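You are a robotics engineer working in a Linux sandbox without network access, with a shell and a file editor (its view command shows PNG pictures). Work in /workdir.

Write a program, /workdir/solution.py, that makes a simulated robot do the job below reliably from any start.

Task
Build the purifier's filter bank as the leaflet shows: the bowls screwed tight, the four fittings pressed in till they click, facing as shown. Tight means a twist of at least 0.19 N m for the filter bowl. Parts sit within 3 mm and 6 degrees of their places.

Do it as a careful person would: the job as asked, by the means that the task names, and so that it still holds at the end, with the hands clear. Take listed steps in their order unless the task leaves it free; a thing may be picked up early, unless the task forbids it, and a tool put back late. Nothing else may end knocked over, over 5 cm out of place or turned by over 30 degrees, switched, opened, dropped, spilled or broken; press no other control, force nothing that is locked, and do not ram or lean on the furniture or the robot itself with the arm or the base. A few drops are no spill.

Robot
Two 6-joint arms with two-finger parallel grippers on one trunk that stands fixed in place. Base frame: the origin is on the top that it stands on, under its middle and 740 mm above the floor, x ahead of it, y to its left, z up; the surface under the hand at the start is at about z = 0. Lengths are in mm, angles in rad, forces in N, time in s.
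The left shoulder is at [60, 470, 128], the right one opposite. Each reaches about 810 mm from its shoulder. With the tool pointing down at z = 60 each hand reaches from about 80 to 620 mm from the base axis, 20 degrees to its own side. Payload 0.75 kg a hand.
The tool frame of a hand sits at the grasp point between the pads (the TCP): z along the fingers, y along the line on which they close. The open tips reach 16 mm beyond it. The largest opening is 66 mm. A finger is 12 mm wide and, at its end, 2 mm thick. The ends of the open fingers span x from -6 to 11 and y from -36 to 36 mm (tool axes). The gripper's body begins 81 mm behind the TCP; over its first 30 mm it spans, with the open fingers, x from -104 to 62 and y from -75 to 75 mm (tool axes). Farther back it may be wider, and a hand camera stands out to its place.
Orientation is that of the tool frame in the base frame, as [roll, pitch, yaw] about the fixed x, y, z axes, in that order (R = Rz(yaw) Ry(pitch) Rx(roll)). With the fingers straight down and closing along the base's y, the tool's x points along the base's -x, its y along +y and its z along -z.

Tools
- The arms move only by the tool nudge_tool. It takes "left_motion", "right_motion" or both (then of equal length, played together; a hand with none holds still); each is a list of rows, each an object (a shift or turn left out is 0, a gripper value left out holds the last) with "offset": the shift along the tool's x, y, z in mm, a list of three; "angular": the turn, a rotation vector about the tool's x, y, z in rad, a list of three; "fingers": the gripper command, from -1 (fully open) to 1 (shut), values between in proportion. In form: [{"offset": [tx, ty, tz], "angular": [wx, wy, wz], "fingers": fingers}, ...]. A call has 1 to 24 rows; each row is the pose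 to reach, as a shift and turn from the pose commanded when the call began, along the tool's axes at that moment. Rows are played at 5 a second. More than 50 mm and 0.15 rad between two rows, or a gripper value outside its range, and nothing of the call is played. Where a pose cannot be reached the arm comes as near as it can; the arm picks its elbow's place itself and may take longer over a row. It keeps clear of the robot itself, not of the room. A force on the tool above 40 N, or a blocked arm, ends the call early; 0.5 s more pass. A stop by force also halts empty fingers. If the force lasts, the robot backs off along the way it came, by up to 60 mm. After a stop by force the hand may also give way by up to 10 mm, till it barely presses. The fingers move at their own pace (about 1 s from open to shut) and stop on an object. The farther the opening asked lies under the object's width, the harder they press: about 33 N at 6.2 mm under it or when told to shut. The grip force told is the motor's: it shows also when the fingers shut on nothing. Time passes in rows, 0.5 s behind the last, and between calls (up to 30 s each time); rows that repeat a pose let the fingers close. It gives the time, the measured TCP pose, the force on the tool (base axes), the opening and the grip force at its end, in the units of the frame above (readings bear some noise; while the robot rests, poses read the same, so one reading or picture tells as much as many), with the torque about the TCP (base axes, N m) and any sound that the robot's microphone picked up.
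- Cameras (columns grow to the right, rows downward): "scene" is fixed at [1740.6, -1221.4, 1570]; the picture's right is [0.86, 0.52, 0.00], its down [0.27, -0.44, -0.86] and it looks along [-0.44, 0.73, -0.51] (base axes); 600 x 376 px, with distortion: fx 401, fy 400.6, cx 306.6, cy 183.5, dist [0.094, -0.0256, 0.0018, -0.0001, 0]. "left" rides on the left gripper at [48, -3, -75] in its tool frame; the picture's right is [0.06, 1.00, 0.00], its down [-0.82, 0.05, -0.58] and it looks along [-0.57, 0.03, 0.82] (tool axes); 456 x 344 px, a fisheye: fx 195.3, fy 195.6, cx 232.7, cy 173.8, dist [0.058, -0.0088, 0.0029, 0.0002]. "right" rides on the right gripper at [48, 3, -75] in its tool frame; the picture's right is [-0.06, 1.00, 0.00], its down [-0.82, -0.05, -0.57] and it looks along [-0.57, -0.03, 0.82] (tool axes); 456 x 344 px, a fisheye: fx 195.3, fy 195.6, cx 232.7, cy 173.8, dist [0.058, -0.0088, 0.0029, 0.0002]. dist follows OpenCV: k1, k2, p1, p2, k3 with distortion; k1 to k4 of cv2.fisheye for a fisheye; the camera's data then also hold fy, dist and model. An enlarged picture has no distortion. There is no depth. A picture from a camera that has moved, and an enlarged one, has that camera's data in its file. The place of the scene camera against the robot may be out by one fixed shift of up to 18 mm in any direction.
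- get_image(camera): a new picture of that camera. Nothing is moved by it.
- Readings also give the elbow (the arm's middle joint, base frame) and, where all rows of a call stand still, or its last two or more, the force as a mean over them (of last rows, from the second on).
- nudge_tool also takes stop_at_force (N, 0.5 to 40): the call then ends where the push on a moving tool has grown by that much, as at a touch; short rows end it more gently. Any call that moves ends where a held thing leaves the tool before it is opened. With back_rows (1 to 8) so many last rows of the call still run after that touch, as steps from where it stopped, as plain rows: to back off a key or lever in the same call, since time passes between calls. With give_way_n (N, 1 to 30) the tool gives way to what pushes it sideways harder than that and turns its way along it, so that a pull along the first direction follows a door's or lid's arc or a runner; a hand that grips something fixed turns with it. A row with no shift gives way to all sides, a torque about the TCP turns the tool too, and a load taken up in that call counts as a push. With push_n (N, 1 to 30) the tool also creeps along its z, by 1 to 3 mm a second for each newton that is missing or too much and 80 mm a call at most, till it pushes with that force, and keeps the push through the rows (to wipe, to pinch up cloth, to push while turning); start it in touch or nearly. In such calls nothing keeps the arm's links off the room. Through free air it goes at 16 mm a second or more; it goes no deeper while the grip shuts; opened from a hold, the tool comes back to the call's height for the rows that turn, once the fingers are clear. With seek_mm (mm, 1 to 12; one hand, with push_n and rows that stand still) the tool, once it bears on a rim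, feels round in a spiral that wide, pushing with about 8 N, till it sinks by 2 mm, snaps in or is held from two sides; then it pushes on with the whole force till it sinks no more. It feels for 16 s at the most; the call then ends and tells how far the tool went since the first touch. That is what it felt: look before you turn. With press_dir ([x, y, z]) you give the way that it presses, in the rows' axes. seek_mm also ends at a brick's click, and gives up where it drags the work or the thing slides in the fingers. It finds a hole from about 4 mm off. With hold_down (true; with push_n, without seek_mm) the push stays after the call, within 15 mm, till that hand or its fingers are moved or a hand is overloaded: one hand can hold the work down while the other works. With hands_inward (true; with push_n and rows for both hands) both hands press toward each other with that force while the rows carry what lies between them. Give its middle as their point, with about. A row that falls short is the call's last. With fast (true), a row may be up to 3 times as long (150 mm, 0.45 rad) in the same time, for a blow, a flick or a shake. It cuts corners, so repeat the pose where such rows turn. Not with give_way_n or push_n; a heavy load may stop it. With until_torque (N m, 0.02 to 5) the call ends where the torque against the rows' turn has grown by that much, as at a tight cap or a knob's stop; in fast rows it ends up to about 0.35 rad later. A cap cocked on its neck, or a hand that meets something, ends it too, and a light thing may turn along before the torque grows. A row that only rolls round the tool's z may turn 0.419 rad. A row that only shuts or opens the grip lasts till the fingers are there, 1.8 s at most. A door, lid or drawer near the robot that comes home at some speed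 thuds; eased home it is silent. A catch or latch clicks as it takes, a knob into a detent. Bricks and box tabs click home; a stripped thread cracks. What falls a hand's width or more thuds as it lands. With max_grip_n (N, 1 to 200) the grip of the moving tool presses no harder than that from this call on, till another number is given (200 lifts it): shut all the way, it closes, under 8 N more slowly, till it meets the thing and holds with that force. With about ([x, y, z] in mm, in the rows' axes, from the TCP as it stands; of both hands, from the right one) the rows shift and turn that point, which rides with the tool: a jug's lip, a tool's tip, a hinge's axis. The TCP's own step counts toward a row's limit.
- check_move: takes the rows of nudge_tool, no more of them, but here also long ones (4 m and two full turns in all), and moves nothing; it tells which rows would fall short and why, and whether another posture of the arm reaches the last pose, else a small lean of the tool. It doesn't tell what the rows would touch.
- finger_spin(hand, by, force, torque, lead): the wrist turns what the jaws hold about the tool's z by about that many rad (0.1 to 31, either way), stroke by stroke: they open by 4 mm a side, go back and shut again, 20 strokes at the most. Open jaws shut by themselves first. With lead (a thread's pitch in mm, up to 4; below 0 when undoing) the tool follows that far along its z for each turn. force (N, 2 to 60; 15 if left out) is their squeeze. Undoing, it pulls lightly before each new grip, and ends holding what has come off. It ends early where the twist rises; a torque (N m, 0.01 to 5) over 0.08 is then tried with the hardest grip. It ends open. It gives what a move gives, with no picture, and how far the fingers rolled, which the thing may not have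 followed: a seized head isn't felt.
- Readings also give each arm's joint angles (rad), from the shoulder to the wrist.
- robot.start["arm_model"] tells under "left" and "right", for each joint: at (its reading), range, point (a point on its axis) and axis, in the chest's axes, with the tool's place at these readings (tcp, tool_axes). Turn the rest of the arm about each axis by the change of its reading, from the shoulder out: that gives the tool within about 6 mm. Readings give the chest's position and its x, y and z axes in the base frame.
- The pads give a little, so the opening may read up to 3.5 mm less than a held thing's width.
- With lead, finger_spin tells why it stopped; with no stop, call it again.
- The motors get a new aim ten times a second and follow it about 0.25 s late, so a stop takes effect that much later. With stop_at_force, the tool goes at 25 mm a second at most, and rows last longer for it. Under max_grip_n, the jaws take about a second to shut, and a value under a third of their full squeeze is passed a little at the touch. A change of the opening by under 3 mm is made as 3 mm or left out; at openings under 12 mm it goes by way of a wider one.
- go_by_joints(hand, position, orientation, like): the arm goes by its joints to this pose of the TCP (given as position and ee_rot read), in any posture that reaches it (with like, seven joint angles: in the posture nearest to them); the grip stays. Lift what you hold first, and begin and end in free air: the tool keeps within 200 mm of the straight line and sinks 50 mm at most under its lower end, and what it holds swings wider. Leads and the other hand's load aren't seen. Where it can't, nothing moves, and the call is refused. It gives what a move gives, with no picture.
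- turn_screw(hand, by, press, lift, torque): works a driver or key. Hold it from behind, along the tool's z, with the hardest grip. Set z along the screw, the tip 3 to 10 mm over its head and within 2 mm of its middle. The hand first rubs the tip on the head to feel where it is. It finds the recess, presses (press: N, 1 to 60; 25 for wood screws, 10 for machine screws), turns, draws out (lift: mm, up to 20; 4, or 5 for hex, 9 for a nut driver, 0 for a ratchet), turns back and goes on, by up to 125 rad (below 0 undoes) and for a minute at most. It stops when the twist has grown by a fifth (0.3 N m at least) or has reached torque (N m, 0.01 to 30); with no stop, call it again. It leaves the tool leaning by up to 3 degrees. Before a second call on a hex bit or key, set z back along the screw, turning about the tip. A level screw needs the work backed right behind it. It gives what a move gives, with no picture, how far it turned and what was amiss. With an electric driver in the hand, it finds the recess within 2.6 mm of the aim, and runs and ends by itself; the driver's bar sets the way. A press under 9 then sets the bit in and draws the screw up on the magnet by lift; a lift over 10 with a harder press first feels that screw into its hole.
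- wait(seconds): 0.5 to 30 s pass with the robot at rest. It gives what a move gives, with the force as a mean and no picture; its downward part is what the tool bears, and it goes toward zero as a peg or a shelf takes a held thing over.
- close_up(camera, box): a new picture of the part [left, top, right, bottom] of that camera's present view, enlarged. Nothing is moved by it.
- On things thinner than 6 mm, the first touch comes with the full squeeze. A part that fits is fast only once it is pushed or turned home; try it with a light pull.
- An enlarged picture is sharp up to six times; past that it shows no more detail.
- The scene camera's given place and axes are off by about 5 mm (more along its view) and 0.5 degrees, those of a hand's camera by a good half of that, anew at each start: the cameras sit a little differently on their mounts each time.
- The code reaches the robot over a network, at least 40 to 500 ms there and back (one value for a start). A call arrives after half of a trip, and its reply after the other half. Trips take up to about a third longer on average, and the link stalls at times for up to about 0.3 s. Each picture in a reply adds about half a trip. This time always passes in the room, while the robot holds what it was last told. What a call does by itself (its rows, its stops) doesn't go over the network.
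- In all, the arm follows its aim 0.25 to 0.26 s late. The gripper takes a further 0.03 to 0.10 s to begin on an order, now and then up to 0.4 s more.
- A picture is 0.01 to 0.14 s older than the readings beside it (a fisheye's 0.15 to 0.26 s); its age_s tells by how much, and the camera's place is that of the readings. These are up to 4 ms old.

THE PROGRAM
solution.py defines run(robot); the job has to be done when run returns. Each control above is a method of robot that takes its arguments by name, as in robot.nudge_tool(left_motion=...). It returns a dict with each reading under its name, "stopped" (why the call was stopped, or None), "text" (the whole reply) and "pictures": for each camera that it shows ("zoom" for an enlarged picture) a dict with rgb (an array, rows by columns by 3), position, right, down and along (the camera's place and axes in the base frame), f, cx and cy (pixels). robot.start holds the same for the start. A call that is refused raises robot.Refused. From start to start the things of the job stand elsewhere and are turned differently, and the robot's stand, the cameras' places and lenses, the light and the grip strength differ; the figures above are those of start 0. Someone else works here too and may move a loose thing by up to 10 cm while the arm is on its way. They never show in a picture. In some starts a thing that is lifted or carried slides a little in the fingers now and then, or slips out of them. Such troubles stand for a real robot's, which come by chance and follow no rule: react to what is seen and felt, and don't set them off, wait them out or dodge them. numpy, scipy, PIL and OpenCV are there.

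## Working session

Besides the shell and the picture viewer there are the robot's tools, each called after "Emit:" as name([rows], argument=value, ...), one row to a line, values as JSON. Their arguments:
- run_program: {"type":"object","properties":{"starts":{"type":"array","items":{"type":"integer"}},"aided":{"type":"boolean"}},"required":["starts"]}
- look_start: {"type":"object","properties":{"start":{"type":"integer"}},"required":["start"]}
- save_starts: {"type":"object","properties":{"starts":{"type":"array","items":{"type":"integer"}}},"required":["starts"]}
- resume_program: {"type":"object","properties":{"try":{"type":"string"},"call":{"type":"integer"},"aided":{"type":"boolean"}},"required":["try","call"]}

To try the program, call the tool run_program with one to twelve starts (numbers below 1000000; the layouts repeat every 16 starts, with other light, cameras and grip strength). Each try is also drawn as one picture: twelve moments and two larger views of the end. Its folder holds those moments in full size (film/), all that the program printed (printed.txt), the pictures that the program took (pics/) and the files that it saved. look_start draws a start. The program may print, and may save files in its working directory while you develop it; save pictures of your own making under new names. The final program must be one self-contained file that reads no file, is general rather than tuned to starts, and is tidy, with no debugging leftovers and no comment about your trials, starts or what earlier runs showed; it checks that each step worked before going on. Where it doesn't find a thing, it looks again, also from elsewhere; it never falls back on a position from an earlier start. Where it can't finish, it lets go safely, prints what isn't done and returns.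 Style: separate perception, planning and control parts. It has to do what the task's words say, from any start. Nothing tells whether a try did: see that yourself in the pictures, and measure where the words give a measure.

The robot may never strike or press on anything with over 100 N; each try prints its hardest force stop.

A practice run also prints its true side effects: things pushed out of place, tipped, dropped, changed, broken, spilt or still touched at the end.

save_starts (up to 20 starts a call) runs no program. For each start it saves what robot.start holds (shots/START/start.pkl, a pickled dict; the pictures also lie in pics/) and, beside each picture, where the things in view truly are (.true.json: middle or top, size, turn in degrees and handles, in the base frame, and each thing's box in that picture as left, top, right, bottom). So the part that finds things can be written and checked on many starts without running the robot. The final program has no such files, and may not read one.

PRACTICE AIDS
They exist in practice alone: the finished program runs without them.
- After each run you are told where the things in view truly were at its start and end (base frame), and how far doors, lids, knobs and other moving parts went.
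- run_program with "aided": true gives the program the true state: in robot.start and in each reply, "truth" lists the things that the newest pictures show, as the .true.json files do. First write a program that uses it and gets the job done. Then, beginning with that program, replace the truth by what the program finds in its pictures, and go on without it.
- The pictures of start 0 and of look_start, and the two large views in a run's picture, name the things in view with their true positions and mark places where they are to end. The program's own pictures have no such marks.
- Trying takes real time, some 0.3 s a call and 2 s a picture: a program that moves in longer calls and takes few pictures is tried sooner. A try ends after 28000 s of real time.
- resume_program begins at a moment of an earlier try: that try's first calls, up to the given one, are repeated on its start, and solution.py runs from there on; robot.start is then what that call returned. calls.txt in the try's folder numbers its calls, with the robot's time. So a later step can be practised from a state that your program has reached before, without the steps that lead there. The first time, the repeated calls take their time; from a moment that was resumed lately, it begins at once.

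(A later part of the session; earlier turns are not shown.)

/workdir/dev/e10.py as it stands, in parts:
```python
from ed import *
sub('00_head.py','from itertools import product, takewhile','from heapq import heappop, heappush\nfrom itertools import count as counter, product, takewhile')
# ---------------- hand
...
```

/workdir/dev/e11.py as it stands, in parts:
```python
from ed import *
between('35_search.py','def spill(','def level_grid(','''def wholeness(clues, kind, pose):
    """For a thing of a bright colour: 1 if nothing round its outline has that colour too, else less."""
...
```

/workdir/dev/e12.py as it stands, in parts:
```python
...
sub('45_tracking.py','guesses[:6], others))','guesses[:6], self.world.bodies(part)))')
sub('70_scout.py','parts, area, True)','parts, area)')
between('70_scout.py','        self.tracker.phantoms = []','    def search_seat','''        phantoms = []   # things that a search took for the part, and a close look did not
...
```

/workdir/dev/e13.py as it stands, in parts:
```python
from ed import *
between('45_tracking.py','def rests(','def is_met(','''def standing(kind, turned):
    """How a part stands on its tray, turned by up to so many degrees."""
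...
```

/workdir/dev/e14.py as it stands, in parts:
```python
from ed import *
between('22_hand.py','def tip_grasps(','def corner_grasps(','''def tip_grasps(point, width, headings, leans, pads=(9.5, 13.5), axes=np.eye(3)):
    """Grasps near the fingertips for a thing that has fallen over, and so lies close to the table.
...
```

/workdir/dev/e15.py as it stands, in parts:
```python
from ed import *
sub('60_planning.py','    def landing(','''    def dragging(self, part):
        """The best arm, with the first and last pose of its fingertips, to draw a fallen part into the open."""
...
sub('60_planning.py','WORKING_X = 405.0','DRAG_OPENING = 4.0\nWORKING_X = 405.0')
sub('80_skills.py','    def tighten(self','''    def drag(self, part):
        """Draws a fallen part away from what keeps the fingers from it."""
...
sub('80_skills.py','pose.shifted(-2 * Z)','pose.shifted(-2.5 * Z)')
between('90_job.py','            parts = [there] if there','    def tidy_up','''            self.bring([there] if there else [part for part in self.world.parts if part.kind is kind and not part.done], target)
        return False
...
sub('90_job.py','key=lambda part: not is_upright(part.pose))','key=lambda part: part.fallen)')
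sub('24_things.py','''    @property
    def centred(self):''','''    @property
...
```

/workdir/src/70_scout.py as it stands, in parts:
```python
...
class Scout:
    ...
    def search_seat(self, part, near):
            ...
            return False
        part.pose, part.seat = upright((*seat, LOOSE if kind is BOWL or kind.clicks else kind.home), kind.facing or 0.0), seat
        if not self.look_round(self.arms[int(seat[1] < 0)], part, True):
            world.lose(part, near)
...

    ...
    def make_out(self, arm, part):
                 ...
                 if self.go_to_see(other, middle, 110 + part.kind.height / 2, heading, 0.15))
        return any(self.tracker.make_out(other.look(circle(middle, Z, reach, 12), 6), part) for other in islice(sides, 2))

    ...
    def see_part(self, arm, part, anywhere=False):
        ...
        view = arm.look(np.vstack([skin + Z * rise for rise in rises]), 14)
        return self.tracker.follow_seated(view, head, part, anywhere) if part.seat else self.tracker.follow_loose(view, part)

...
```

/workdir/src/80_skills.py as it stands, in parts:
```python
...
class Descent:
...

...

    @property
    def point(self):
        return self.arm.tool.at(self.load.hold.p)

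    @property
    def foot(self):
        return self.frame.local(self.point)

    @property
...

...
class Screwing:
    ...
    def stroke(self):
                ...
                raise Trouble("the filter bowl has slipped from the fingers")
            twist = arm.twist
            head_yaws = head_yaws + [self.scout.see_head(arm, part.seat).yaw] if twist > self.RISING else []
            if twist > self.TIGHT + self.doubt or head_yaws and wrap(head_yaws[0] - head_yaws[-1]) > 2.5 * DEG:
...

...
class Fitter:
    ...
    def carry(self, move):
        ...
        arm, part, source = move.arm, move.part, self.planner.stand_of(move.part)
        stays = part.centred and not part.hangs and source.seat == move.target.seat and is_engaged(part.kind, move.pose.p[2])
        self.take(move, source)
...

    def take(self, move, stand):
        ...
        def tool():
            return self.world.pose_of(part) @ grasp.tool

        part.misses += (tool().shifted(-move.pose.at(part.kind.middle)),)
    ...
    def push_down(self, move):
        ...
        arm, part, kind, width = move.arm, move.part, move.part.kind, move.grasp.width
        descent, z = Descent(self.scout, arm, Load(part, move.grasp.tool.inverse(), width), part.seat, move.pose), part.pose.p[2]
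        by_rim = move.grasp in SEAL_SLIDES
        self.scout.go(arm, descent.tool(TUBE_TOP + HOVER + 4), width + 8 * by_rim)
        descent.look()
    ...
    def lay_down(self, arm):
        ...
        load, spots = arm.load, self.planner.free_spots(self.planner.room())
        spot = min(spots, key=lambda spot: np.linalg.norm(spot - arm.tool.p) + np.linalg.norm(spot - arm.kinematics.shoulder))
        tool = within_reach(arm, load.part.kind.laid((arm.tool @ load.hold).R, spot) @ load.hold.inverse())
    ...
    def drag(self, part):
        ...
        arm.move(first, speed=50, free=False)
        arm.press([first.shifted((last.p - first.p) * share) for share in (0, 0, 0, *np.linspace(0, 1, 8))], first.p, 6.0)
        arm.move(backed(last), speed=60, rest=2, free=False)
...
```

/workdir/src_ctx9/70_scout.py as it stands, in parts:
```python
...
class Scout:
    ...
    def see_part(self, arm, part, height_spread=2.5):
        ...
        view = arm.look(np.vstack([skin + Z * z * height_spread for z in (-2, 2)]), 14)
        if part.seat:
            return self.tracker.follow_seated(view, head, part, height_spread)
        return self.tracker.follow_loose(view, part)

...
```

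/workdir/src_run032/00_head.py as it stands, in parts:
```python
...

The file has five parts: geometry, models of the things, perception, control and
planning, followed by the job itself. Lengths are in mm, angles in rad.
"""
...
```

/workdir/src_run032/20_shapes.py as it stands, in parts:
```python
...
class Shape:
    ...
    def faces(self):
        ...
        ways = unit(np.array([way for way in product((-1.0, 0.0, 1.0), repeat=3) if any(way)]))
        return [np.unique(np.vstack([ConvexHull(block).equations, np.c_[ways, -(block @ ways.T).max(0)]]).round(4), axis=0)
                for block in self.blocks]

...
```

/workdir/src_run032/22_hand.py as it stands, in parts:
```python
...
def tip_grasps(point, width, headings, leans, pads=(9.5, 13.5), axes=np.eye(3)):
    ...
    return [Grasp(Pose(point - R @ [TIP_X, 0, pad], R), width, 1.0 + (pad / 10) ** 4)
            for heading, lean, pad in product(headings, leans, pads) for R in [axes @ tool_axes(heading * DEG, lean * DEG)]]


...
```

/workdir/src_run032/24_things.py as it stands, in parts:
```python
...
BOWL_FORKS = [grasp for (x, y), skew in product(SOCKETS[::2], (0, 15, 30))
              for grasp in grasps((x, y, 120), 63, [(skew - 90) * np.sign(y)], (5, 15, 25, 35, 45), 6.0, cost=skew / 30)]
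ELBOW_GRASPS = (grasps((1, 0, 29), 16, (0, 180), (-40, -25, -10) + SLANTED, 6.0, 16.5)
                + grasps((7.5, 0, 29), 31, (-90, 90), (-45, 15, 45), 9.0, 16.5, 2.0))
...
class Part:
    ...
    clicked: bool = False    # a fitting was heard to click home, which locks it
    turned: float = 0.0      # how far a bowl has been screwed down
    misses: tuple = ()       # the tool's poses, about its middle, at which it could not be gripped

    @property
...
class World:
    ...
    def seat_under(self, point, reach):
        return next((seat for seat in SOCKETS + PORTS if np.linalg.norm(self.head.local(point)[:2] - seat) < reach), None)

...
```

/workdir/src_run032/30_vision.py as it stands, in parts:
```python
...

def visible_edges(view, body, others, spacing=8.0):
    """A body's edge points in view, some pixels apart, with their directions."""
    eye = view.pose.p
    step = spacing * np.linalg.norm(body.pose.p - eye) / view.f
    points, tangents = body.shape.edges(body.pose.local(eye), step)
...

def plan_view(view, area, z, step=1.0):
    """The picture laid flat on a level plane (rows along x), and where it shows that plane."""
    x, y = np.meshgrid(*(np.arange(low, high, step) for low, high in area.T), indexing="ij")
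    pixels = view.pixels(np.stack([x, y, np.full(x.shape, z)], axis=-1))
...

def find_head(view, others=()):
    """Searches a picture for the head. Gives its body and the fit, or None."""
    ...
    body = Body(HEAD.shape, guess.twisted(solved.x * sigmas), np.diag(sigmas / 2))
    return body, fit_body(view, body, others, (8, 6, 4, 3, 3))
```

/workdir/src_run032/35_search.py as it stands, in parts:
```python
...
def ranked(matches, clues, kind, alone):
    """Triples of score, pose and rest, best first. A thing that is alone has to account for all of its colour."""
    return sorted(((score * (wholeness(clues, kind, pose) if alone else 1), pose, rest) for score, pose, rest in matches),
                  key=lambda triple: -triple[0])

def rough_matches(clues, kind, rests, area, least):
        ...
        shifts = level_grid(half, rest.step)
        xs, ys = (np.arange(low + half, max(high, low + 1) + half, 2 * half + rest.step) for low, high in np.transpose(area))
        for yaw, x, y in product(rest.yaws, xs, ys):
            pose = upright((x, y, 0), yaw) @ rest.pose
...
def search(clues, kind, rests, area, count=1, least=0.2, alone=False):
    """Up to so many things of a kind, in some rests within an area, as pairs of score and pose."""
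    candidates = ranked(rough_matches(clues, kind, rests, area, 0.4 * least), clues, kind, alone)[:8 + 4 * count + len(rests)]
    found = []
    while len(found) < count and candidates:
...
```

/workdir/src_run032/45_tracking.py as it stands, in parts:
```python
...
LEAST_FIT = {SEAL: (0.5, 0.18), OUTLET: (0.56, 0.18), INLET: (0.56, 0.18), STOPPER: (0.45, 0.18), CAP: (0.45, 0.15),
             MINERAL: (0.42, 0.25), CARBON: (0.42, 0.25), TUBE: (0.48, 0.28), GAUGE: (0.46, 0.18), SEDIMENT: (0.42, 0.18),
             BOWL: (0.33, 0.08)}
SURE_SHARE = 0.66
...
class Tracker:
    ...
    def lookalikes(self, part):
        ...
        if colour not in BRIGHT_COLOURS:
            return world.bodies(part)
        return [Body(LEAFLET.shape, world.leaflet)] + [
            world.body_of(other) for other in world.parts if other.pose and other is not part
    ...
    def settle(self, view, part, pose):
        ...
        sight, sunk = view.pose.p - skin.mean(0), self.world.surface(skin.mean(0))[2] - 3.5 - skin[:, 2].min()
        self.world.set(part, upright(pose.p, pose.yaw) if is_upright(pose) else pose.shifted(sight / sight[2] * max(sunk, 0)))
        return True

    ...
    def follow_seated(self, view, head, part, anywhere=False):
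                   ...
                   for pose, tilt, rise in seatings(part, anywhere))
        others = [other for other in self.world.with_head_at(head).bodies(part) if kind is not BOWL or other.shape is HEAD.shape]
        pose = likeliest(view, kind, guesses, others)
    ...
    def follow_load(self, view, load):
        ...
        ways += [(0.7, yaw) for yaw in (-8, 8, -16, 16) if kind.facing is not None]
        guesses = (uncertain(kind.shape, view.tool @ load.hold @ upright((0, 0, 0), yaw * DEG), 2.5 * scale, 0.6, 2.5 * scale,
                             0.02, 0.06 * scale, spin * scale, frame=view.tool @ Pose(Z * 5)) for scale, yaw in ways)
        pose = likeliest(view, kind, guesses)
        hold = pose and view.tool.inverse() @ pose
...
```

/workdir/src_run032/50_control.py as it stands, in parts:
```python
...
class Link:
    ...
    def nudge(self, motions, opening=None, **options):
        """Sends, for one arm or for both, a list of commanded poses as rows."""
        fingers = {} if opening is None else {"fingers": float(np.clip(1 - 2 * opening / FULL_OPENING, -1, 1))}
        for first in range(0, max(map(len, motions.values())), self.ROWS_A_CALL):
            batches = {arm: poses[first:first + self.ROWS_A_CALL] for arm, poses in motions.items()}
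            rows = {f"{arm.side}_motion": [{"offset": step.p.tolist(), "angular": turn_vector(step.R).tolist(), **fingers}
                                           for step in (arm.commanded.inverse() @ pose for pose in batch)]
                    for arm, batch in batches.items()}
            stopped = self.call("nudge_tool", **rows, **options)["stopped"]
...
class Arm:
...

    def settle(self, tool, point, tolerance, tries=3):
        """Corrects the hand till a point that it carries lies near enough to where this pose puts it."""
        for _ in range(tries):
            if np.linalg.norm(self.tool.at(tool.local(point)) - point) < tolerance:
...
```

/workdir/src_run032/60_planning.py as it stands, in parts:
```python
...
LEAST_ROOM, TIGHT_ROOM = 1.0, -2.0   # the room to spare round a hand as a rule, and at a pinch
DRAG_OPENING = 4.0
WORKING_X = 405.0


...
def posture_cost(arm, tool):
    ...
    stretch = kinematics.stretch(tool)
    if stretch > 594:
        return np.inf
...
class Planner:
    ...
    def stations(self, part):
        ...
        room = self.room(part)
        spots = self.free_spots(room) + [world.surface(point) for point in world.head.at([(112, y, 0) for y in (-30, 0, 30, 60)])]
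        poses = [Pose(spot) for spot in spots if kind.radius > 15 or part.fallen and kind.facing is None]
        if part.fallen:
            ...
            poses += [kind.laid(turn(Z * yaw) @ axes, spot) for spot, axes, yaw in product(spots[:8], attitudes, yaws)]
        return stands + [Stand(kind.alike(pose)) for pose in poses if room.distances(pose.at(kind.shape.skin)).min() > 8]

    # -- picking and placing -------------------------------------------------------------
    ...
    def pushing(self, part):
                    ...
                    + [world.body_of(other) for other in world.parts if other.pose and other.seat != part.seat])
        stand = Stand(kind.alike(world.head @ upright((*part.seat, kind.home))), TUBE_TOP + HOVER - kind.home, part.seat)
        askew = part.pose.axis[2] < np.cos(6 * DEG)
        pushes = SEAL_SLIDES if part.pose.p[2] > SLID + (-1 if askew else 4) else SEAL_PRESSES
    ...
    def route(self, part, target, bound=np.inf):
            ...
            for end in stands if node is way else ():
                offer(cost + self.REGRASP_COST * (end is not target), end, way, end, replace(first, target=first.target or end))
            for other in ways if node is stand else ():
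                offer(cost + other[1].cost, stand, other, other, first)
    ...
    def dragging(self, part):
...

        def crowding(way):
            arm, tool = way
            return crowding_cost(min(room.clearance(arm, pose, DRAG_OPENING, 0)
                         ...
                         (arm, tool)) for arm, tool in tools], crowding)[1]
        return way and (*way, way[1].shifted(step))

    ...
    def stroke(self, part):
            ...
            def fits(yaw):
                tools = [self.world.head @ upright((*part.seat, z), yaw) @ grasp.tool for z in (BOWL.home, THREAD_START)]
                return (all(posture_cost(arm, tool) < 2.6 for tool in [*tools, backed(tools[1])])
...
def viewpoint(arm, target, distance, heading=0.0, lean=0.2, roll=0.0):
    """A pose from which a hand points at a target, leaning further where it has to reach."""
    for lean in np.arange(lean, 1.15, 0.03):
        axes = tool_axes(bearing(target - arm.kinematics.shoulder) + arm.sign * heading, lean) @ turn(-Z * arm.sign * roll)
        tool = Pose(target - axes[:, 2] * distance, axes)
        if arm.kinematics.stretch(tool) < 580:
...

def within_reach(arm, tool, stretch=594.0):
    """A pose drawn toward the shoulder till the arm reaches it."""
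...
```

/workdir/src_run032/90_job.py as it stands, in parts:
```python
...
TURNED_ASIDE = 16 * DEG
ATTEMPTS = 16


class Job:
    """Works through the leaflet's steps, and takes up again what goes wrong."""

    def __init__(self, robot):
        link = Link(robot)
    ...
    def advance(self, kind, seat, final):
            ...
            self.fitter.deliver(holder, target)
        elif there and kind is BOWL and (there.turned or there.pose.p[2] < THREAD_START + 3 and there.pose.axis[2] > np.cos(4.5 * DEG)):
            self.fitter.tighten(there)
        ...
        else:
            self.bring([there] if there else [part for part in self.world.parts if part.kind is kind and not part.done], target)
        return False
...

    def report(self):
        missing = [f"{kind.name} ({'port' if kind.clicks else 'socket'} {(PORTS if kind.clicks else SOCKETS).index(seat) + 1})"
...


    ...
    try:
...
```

```bash
cd /workdir; python3 - <<'E'
import sys; sys.path.insert(0,'dev')
from ed import *
sub('00_head.py','''The file has five parts: geometry, models of the things, perception, control and
planning, followed by the job itself. Lengths are in mm, angles in rad.''','''Its parts are geometry, models of the things, perception, control and planning, then the
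skills that draw on these, and the job itself. Lengths are in mm, angles in rad.''')
sub('20_shapes.py','''        return [np.unique(np.vstack([ConvexHull(block).equations, np.c_[ways, -(block @ ways.T).max(0)]]).round(4), axis=0)
                for block in self.blocks]''','''        planes = [(ConvexHull(block).equations, np.c_[ways, -(block @ ways.T).max(0)]) for block in self.blocks]
        return [np.unique(np.vstack(pair).round(4), axis=0) for pair in planes]''')
sub('22_hand.py','''            for heading, lean, pad in product(headings, leans, pads) for R in''','''            for heading, lean, pad in product(headings, leans, pads)
            for R in''')
sub('24_things.py','''[(skew - 90) * np.sign(y)], (5, 15, 25, 35, 45), 6.0, cost=skew / 30)]''','''[(skew - 90) * np.sign(y)], (5, 15, 25, 35, 45), 6.0,
                                  cost=skew / 30)]''')
sub('24_things.py','''        return next((seat for seat in SOCKETS + PORTS if np.linalg.norm(self.head.local(point)[:2] - seat) < reach), None)''','''        place = self.head.local(point)[:2]
        return next((seat for seat in SOCKETS + PORTS if np.linalg.norm(place - seat) < reach), None)''')
sub('24_things.py','''    turned: float = 0.0      # how far a bowl has been screwed down
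''','''    turned: float = 0.0      # how far a bowl has been screwed down
    twist: float = 0.0       # the twist in N m that the wrist read as it last turned that bowl
''')
sub('24_things.py','''    @property
    def centred(self):''','''    @property
    def on_thread(self):
        """Whether it is a bowl that stands squarely on its thread, or has been turned down that."""
        return self.kind is BOWL and bool(self.seat) and (
            self.turned > 0 or self.pose.p[2] < THREAD_START + 3 and self.pose.axis[2] > np.cos(4.5 * DEG))

    @property
    def centred(self):''')
sub('30_vision.py','def visible_edges(view, body, others, spacing=8.0):','def visible_edges(view, body, others):')
sub('30_vision.py','''in view, some pixels apart,''','''in view, eight pixels apart,''')
sub('30_vision.py','step = spacing * np.linalg.norm(body.pose.p - eye)','step = 8.0 * np.linalg.norm(body.pose.p - eye)')
sub('30_vision.py','''def plan_view(view, area, z, step=1.0):
    """The picture laid flat on a level plane (rows along x), and where it shows that plane."""
    x, y = np.meshgrid(*(np.arange(low, high, step) for''','''def plan_view(view, area, z):
    """The picture laid flat on a level plane (1 mm a cell, rows along x), and where it shows that plane."""
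    x, y = np.meshgrid(*(np.arange(low, high, 1.0) for''')
sub('30_vision.py','def find_head(view, others=()):','def find_head(view):')
sub('30_vision.py','fit_body(view, body, others, (8, 6, 4, 3, 3))','fit_body(view, body, (), (8, 6, 4, 3, 3))')
sub('35_search.py','''    return sorted(((score * (wholeness(clues, kind, pose) if alone else 1), pose, rest) for score, pose, rest in matches),
                  key=lambda triple: -triple[0])''','''    triples = [(score * (wholeness(clues, kind, pose) if alone else 1), pose, rest) for score, pose, rest in matches]
    return sorted(triples, key=lambda triple: -triple[0])''')
sub('35_search.py','''2 * half + rest.step) for low, high in np.transpose(area))''','''2 * half + rest.step)
                  for low, high in np.transpose(area))''')
sub('35_search.py','''    candidates = ranked(rough_matches(clues, kind, rests, area, 0.4 * least), clues, kind, alone)[:8 + 4 * count + len(rests)]
''','''    rough = rough_matches(clues, kind, rests, area, 0.4 * least)
    candidates = ranked(rough, clues, kind, alone)[:8 + 4 * count + len(rests)]
''')
sub('45_tracking.py','''GAUGE: (0.46, 0.18), SEDIMENT: (0.42, 0.18),
             BOWL: (0.33, 0.08)}''','''GAUGE: (0.46, 0.18),
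             SEDIMENT: (0.42, 0.18), BOWL: (0.33, 0.08)}''')
sub('45_tracking.py','''        self.world.set(part, upright(pose.p, pose.yaw) if is_upright(pose) else pose.shifted(sight / sight[2] * max(sunk, 0)))
''','''        raised = pose.shifted(sight / sight[2] * max(sunk, 0))
        self.world.set(part, upright(pose.p, pose.yaw) if is_upright(pose) else raised)
''')
sub('45_tracking.py','''.bodies(part) if kind is not BOWL or other.shape is HEAD.shape]''','''.bodies(part)
                  if kind is not BOWL or other.shape is HEAD.shape]''')
sub('45_tracking.py','''        guesses = (uncertain(kind.shape, view.tool @ load.hold @ upright((0, 0, 0), yaw * DEG), 2.5 * scale, 0.6, 2.5 * scale,
                             0.02, 0.06 * scale, spin * scale, frame=view.tool @ Pose(Z * 5)) for scale, yaw in ways)''','''        guesses = (uncertain(kind.shape, view.tool @ load.hold @ upright((0, 0, 0), yaw * DEG), 2.5 * scale, 0.6,
                             2.5 * scale, 0.02, 0.06 * scale, spin * scale, frame=view.tool @ Pose(Z * 5))
                   for scale, yaw in ways)''')
sub('50_control.py','''            rows = {f"{arm.side}_motion": [{"offset": step.p.tolist(), "angular": turn_vector(step.R).tolist(), **fingers}
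                                           for step in (arm.commanded.inverse() @ pose for pose in batch)]
                    for arm, batch in batches.items()}''','''            rows = {f"{arm.side}_motion": [row(arm.commanded.inverse() @ pose) for pose in batch]
                    for arm, batch in batches.items()}''')
sub('50_control.py','''-1, 1))}
        for first in''','''-1, 1))}

        def row(step):
            return {"offset": step.p.tolist(), "angular": turn_vector(step.R).tolist(), **fingers}

        for first in''')
sub('50_control.py','def settle(self, tool, point, tolerance, tries=3):','def settle(self, tool, point, tolerance):')
sub('50_control.py','for _ in range(tries):','for _ in range(3):')
sub('60_planning.py','''        spots = self.free_spots(room) + [world.surface(point) for point in world.head.at([(112, y, 0) for y in (-30, 0, 30, 60)])]
''','''        spots = self.free_spots(room) + [world.surface(world.head.at((112, y, 0))) for y in (-30, 0, 30, 60)]
''')
sub('60_planning.py','''for pose in poses if room.distances(pose.at(kind.shape.skin)).min() > 8]''','''for pose in poses
                         if room.distances(pose.at(kind.shape.skin)).min() > 8]''')
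sub('60_planning.py','''        stand = Stand(kind.alike(world.head @ upright((*part.seat, kind.home))), TUBE_TOP + HOVER - kind.home, part.seat)
''','''        home = world.head @ upright((*part.seat, kind.home))
        stand = Stand(kind.alike(home), TUBE_TOP + HOVER - kind.home, part.seat)
''')
sub('60_planning.py','''(end is not target), end, way, end, replace(first''','''(end is not target), end, way, end,
                      replace(first''')
between('60_planning.py','''        def crowding(way):
            arm, tool = way''','''        return way and''','''        def passes(tool):
            return backed(tool), tool, tool.shifted(step)

        def crowding(way):
            arm, tool = way
            return crowding_cost(min(room.clearance(arm, pose, DRAG_OPENING, 0) for pose in passes(tool)), TIGHT_ROOM)

        way = cheapest([(max(posture_cost(arm, pose) for pose in passes(tool)) + lean_of(tool), (arm, tool))
                        for arm, tool in tools], crowding)[1]
''')
sub('60_planning.py','''@ grasp.tool for z in (BOWL.home, THREAD_START)]''','''@ grasp.tool
                         for z in (BOWL.home, THREAD_START)]''')
sub('60_planning.py','''    for lean in np.arange(lean, 1.15, 0.03):
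        axes = tool_axes(bearing(target - arm.kinematics.shoulder) + arm.sign * heading, lean) @ turn(-Z * arm.sign * roll)
''','''    toward = bearing(target - arm.kinematics.shoulder) + arm.sign * heading
    for lean in np.arange(lean, 1.15, 0.03):
        axes = tool_axes(toward, lean) @ turn(-Z * arm.sign * roll)
''')
between('60_planning.py','def within_reach',None,'''def within_reach(arm, tool):
    """A pose drawn toward the shoulder till the arm reaches it."""
    kinematics = arm.kinematics
    while kinematics.stretch(tool) > FULL_STRETCH:
        tool = tool.shifted(4 * unit((kinematics.shoulder - tool.p + kinematics.HAND * tool.axis) * [1, 1, 0.1]))
    return tool
''')
sub('60_planning.py','if stretch > 594:','if stretch > FULL_STRETCH:')
sub('60_planning.py','''DRAG_OPENING = 4.0
WORKING_X = 405.0
''','''FULL_STRETCH = 594.0   # the farthest that a wrist is sent from its shoulder
DRAG_OPENING = 4.0     # the opening with which the fingertips drag a part
WORKING_X = 405.0      # how far ahead the head stands where both arms reach all its seats well
''')
sub('70_scout.py','''        part.pose, part.seat = upright((*seat, LOOSE if kind is BOWL or kind.clicks else kind.home), kind.facing or 0.0), seat
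''','''        z = LOOSE if kind is BOWL or kind.clicks else kind.home
        part.pose, part.seat = upright((*seat, z), kind.facing or 0.0), seat
''')
sub('70_scout.py','''        return any(self.tracker.make_out(other.look(circle(middle, Z, reach, 12), 6), part) for other in islice(sides, 2))''','''        views = (other.look(circle(middle, Z, reach, 12), 6) for other in islice(sides, 2))
        return any(self.tracker.make_out(view, part) for view in views)''')
sub('70_scout.py','''        return self.tracker.follow_seated(view, head, part, anywhere) if part.seat else self.tracker.follow_loose(view, part)''','''        if part.seat:
            return self.tracker.follow_seated(view, head, part, anywhere)
        return self.tracker.follow_loose(view, part)''')
sub('80_skills.py','''        stays = part.centred and not part.hangs and source.seat == move.target.seat and is_engaged(part.kind, move.pose.p[2])''','''        stays = (part.centred and not part.hangs and source.seat == move.target.seat
                 and is_engaged(part.kind, move.pose.p[2]))''')
sub('80_skills.py','''        descent, z = Descent(self.scout, arm, Load(part, move.grasp.tool.inverse(), width), part.seat, move.pose), part.pose.p[2]
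        by_rim = move.grasp in SEAL_SLIDES
''','''        descent = Descent(self.scout, arm, Load(part, move.grasp.tool.inverse(), width), part.seat, move.pose)
        z, by_rim = part.pose.p[2], move.grasp in SEAL_SLIDES
''')
sub('80_skills.py','''        spot = min(spots, key=lambda spot: np.linalg.norm(spot - arm.tool.p) + np.linalg.norm(spot - arm.kinematics.shoulder))''','''        spot = min(spots, key=lambda spot: sum(np.linalg.norm(spot - p) for p in (arm.tool.p, arm.kinematics.shoulder)))''')
sub('80_skills.py','''        arm.press([first.shifted((last.p - first.p) * share) for share in (0, 0, 0, *np.linspace(0, 1, 8))], first.p, 6.0)''','''        shares = (0, 0, 0, *np.linspace(0, 1, 8))
        arm.press([first.shifted((last.p - first.p) * share) for share in shares], first.p, 6.0)''')
sub('80_skills.py','''            twist = arm.twist
''','''            twist = part.twist = arm.twist
''')
sub('90_job.py','''        elif there and kind is BOWL and (there.turned or there.pose.p[2] < THREAD_START + 3 and there.pose.axis[2] > np.cos(4.5 * DEG)):''','''        elif there and there.on_thread:''')
sub('90_job.py','''            self.bring([there] if there else [part for part in self.world.parts if part.kind is kind and not part.done], target)''','''            spare = [part for part in self.world.parts if part.kind is kind and not part.done]
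            self.bring([there] if there else spare, target)''')
between('90_job.py','''    def report(self):''','''def run(robot)''','''    def report(self):
        missing = [f"{kind.name} ({seat_name(seat)})" for kind, seat in STEPS if not self.world.is_done(kind, seat)]
        twists = [f"{part.twist:.2f} N m" for part in self.world.parts if part.kind is BOWL and part.done]
        print("Not done: " + ", ".join(missing) + "." if missing else "The filter bank is built.")
        if twists:
            print("The bowls were tightened with " + ", ".join(twists) + ".")


''')
sub('90_job.py','''ATTEMPTS = 16

''','''ATTEMPTS = 16


def seat_name(seat):
    return f"port {PORTS.index(seat) + 1}" if seat in PORTS else f"socket {SOCKETS.index(seat) + 1}"

''')
E
python3 build.py dev dev/opt.py; export OMP_NUM_THREADS=1; cd dev; (timeout 500 python3 fake.py 0 2>&1 | tail -3 &  timeout 500 python3 fake.py 9 2>&1 | tail -3; wait); (DROP=5 timeout 400 python3 fake.py 3 2>&1 | tail -3 &  DROP=14 timeout 400 python3 fake.py 13 2>&1 | tail -3; wait); cd ..; python3 build.py; python3 dev/lint.py
```

```text
The filter bank is built.
The bowls were tightened with 0.70 N m, 0.70 N m, 0.70 N m.
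0 sim 1196 calls 610 pics 214 cpu 51
The filter bank is built.
The bowls were tightened with 0.70 N m, 0.70 N m, 0.70 N m.
9 sim 1317 calls 663 pics 231 cpu 56
The filter bank is built.
The bowls were tightened with 0.70 N m, 0.70 N m, 0.70 N m.
3 sim 1547 calls 747 pics 264 cpu 203
The filter bank is built.
The bowls were tightened with 0.70 N m, 0.70 N m, 0.70 N m.
13 sim 1695 calls 818 pics 290 cpu 229
2939 lines; over 120: 0 max 120
[]
```

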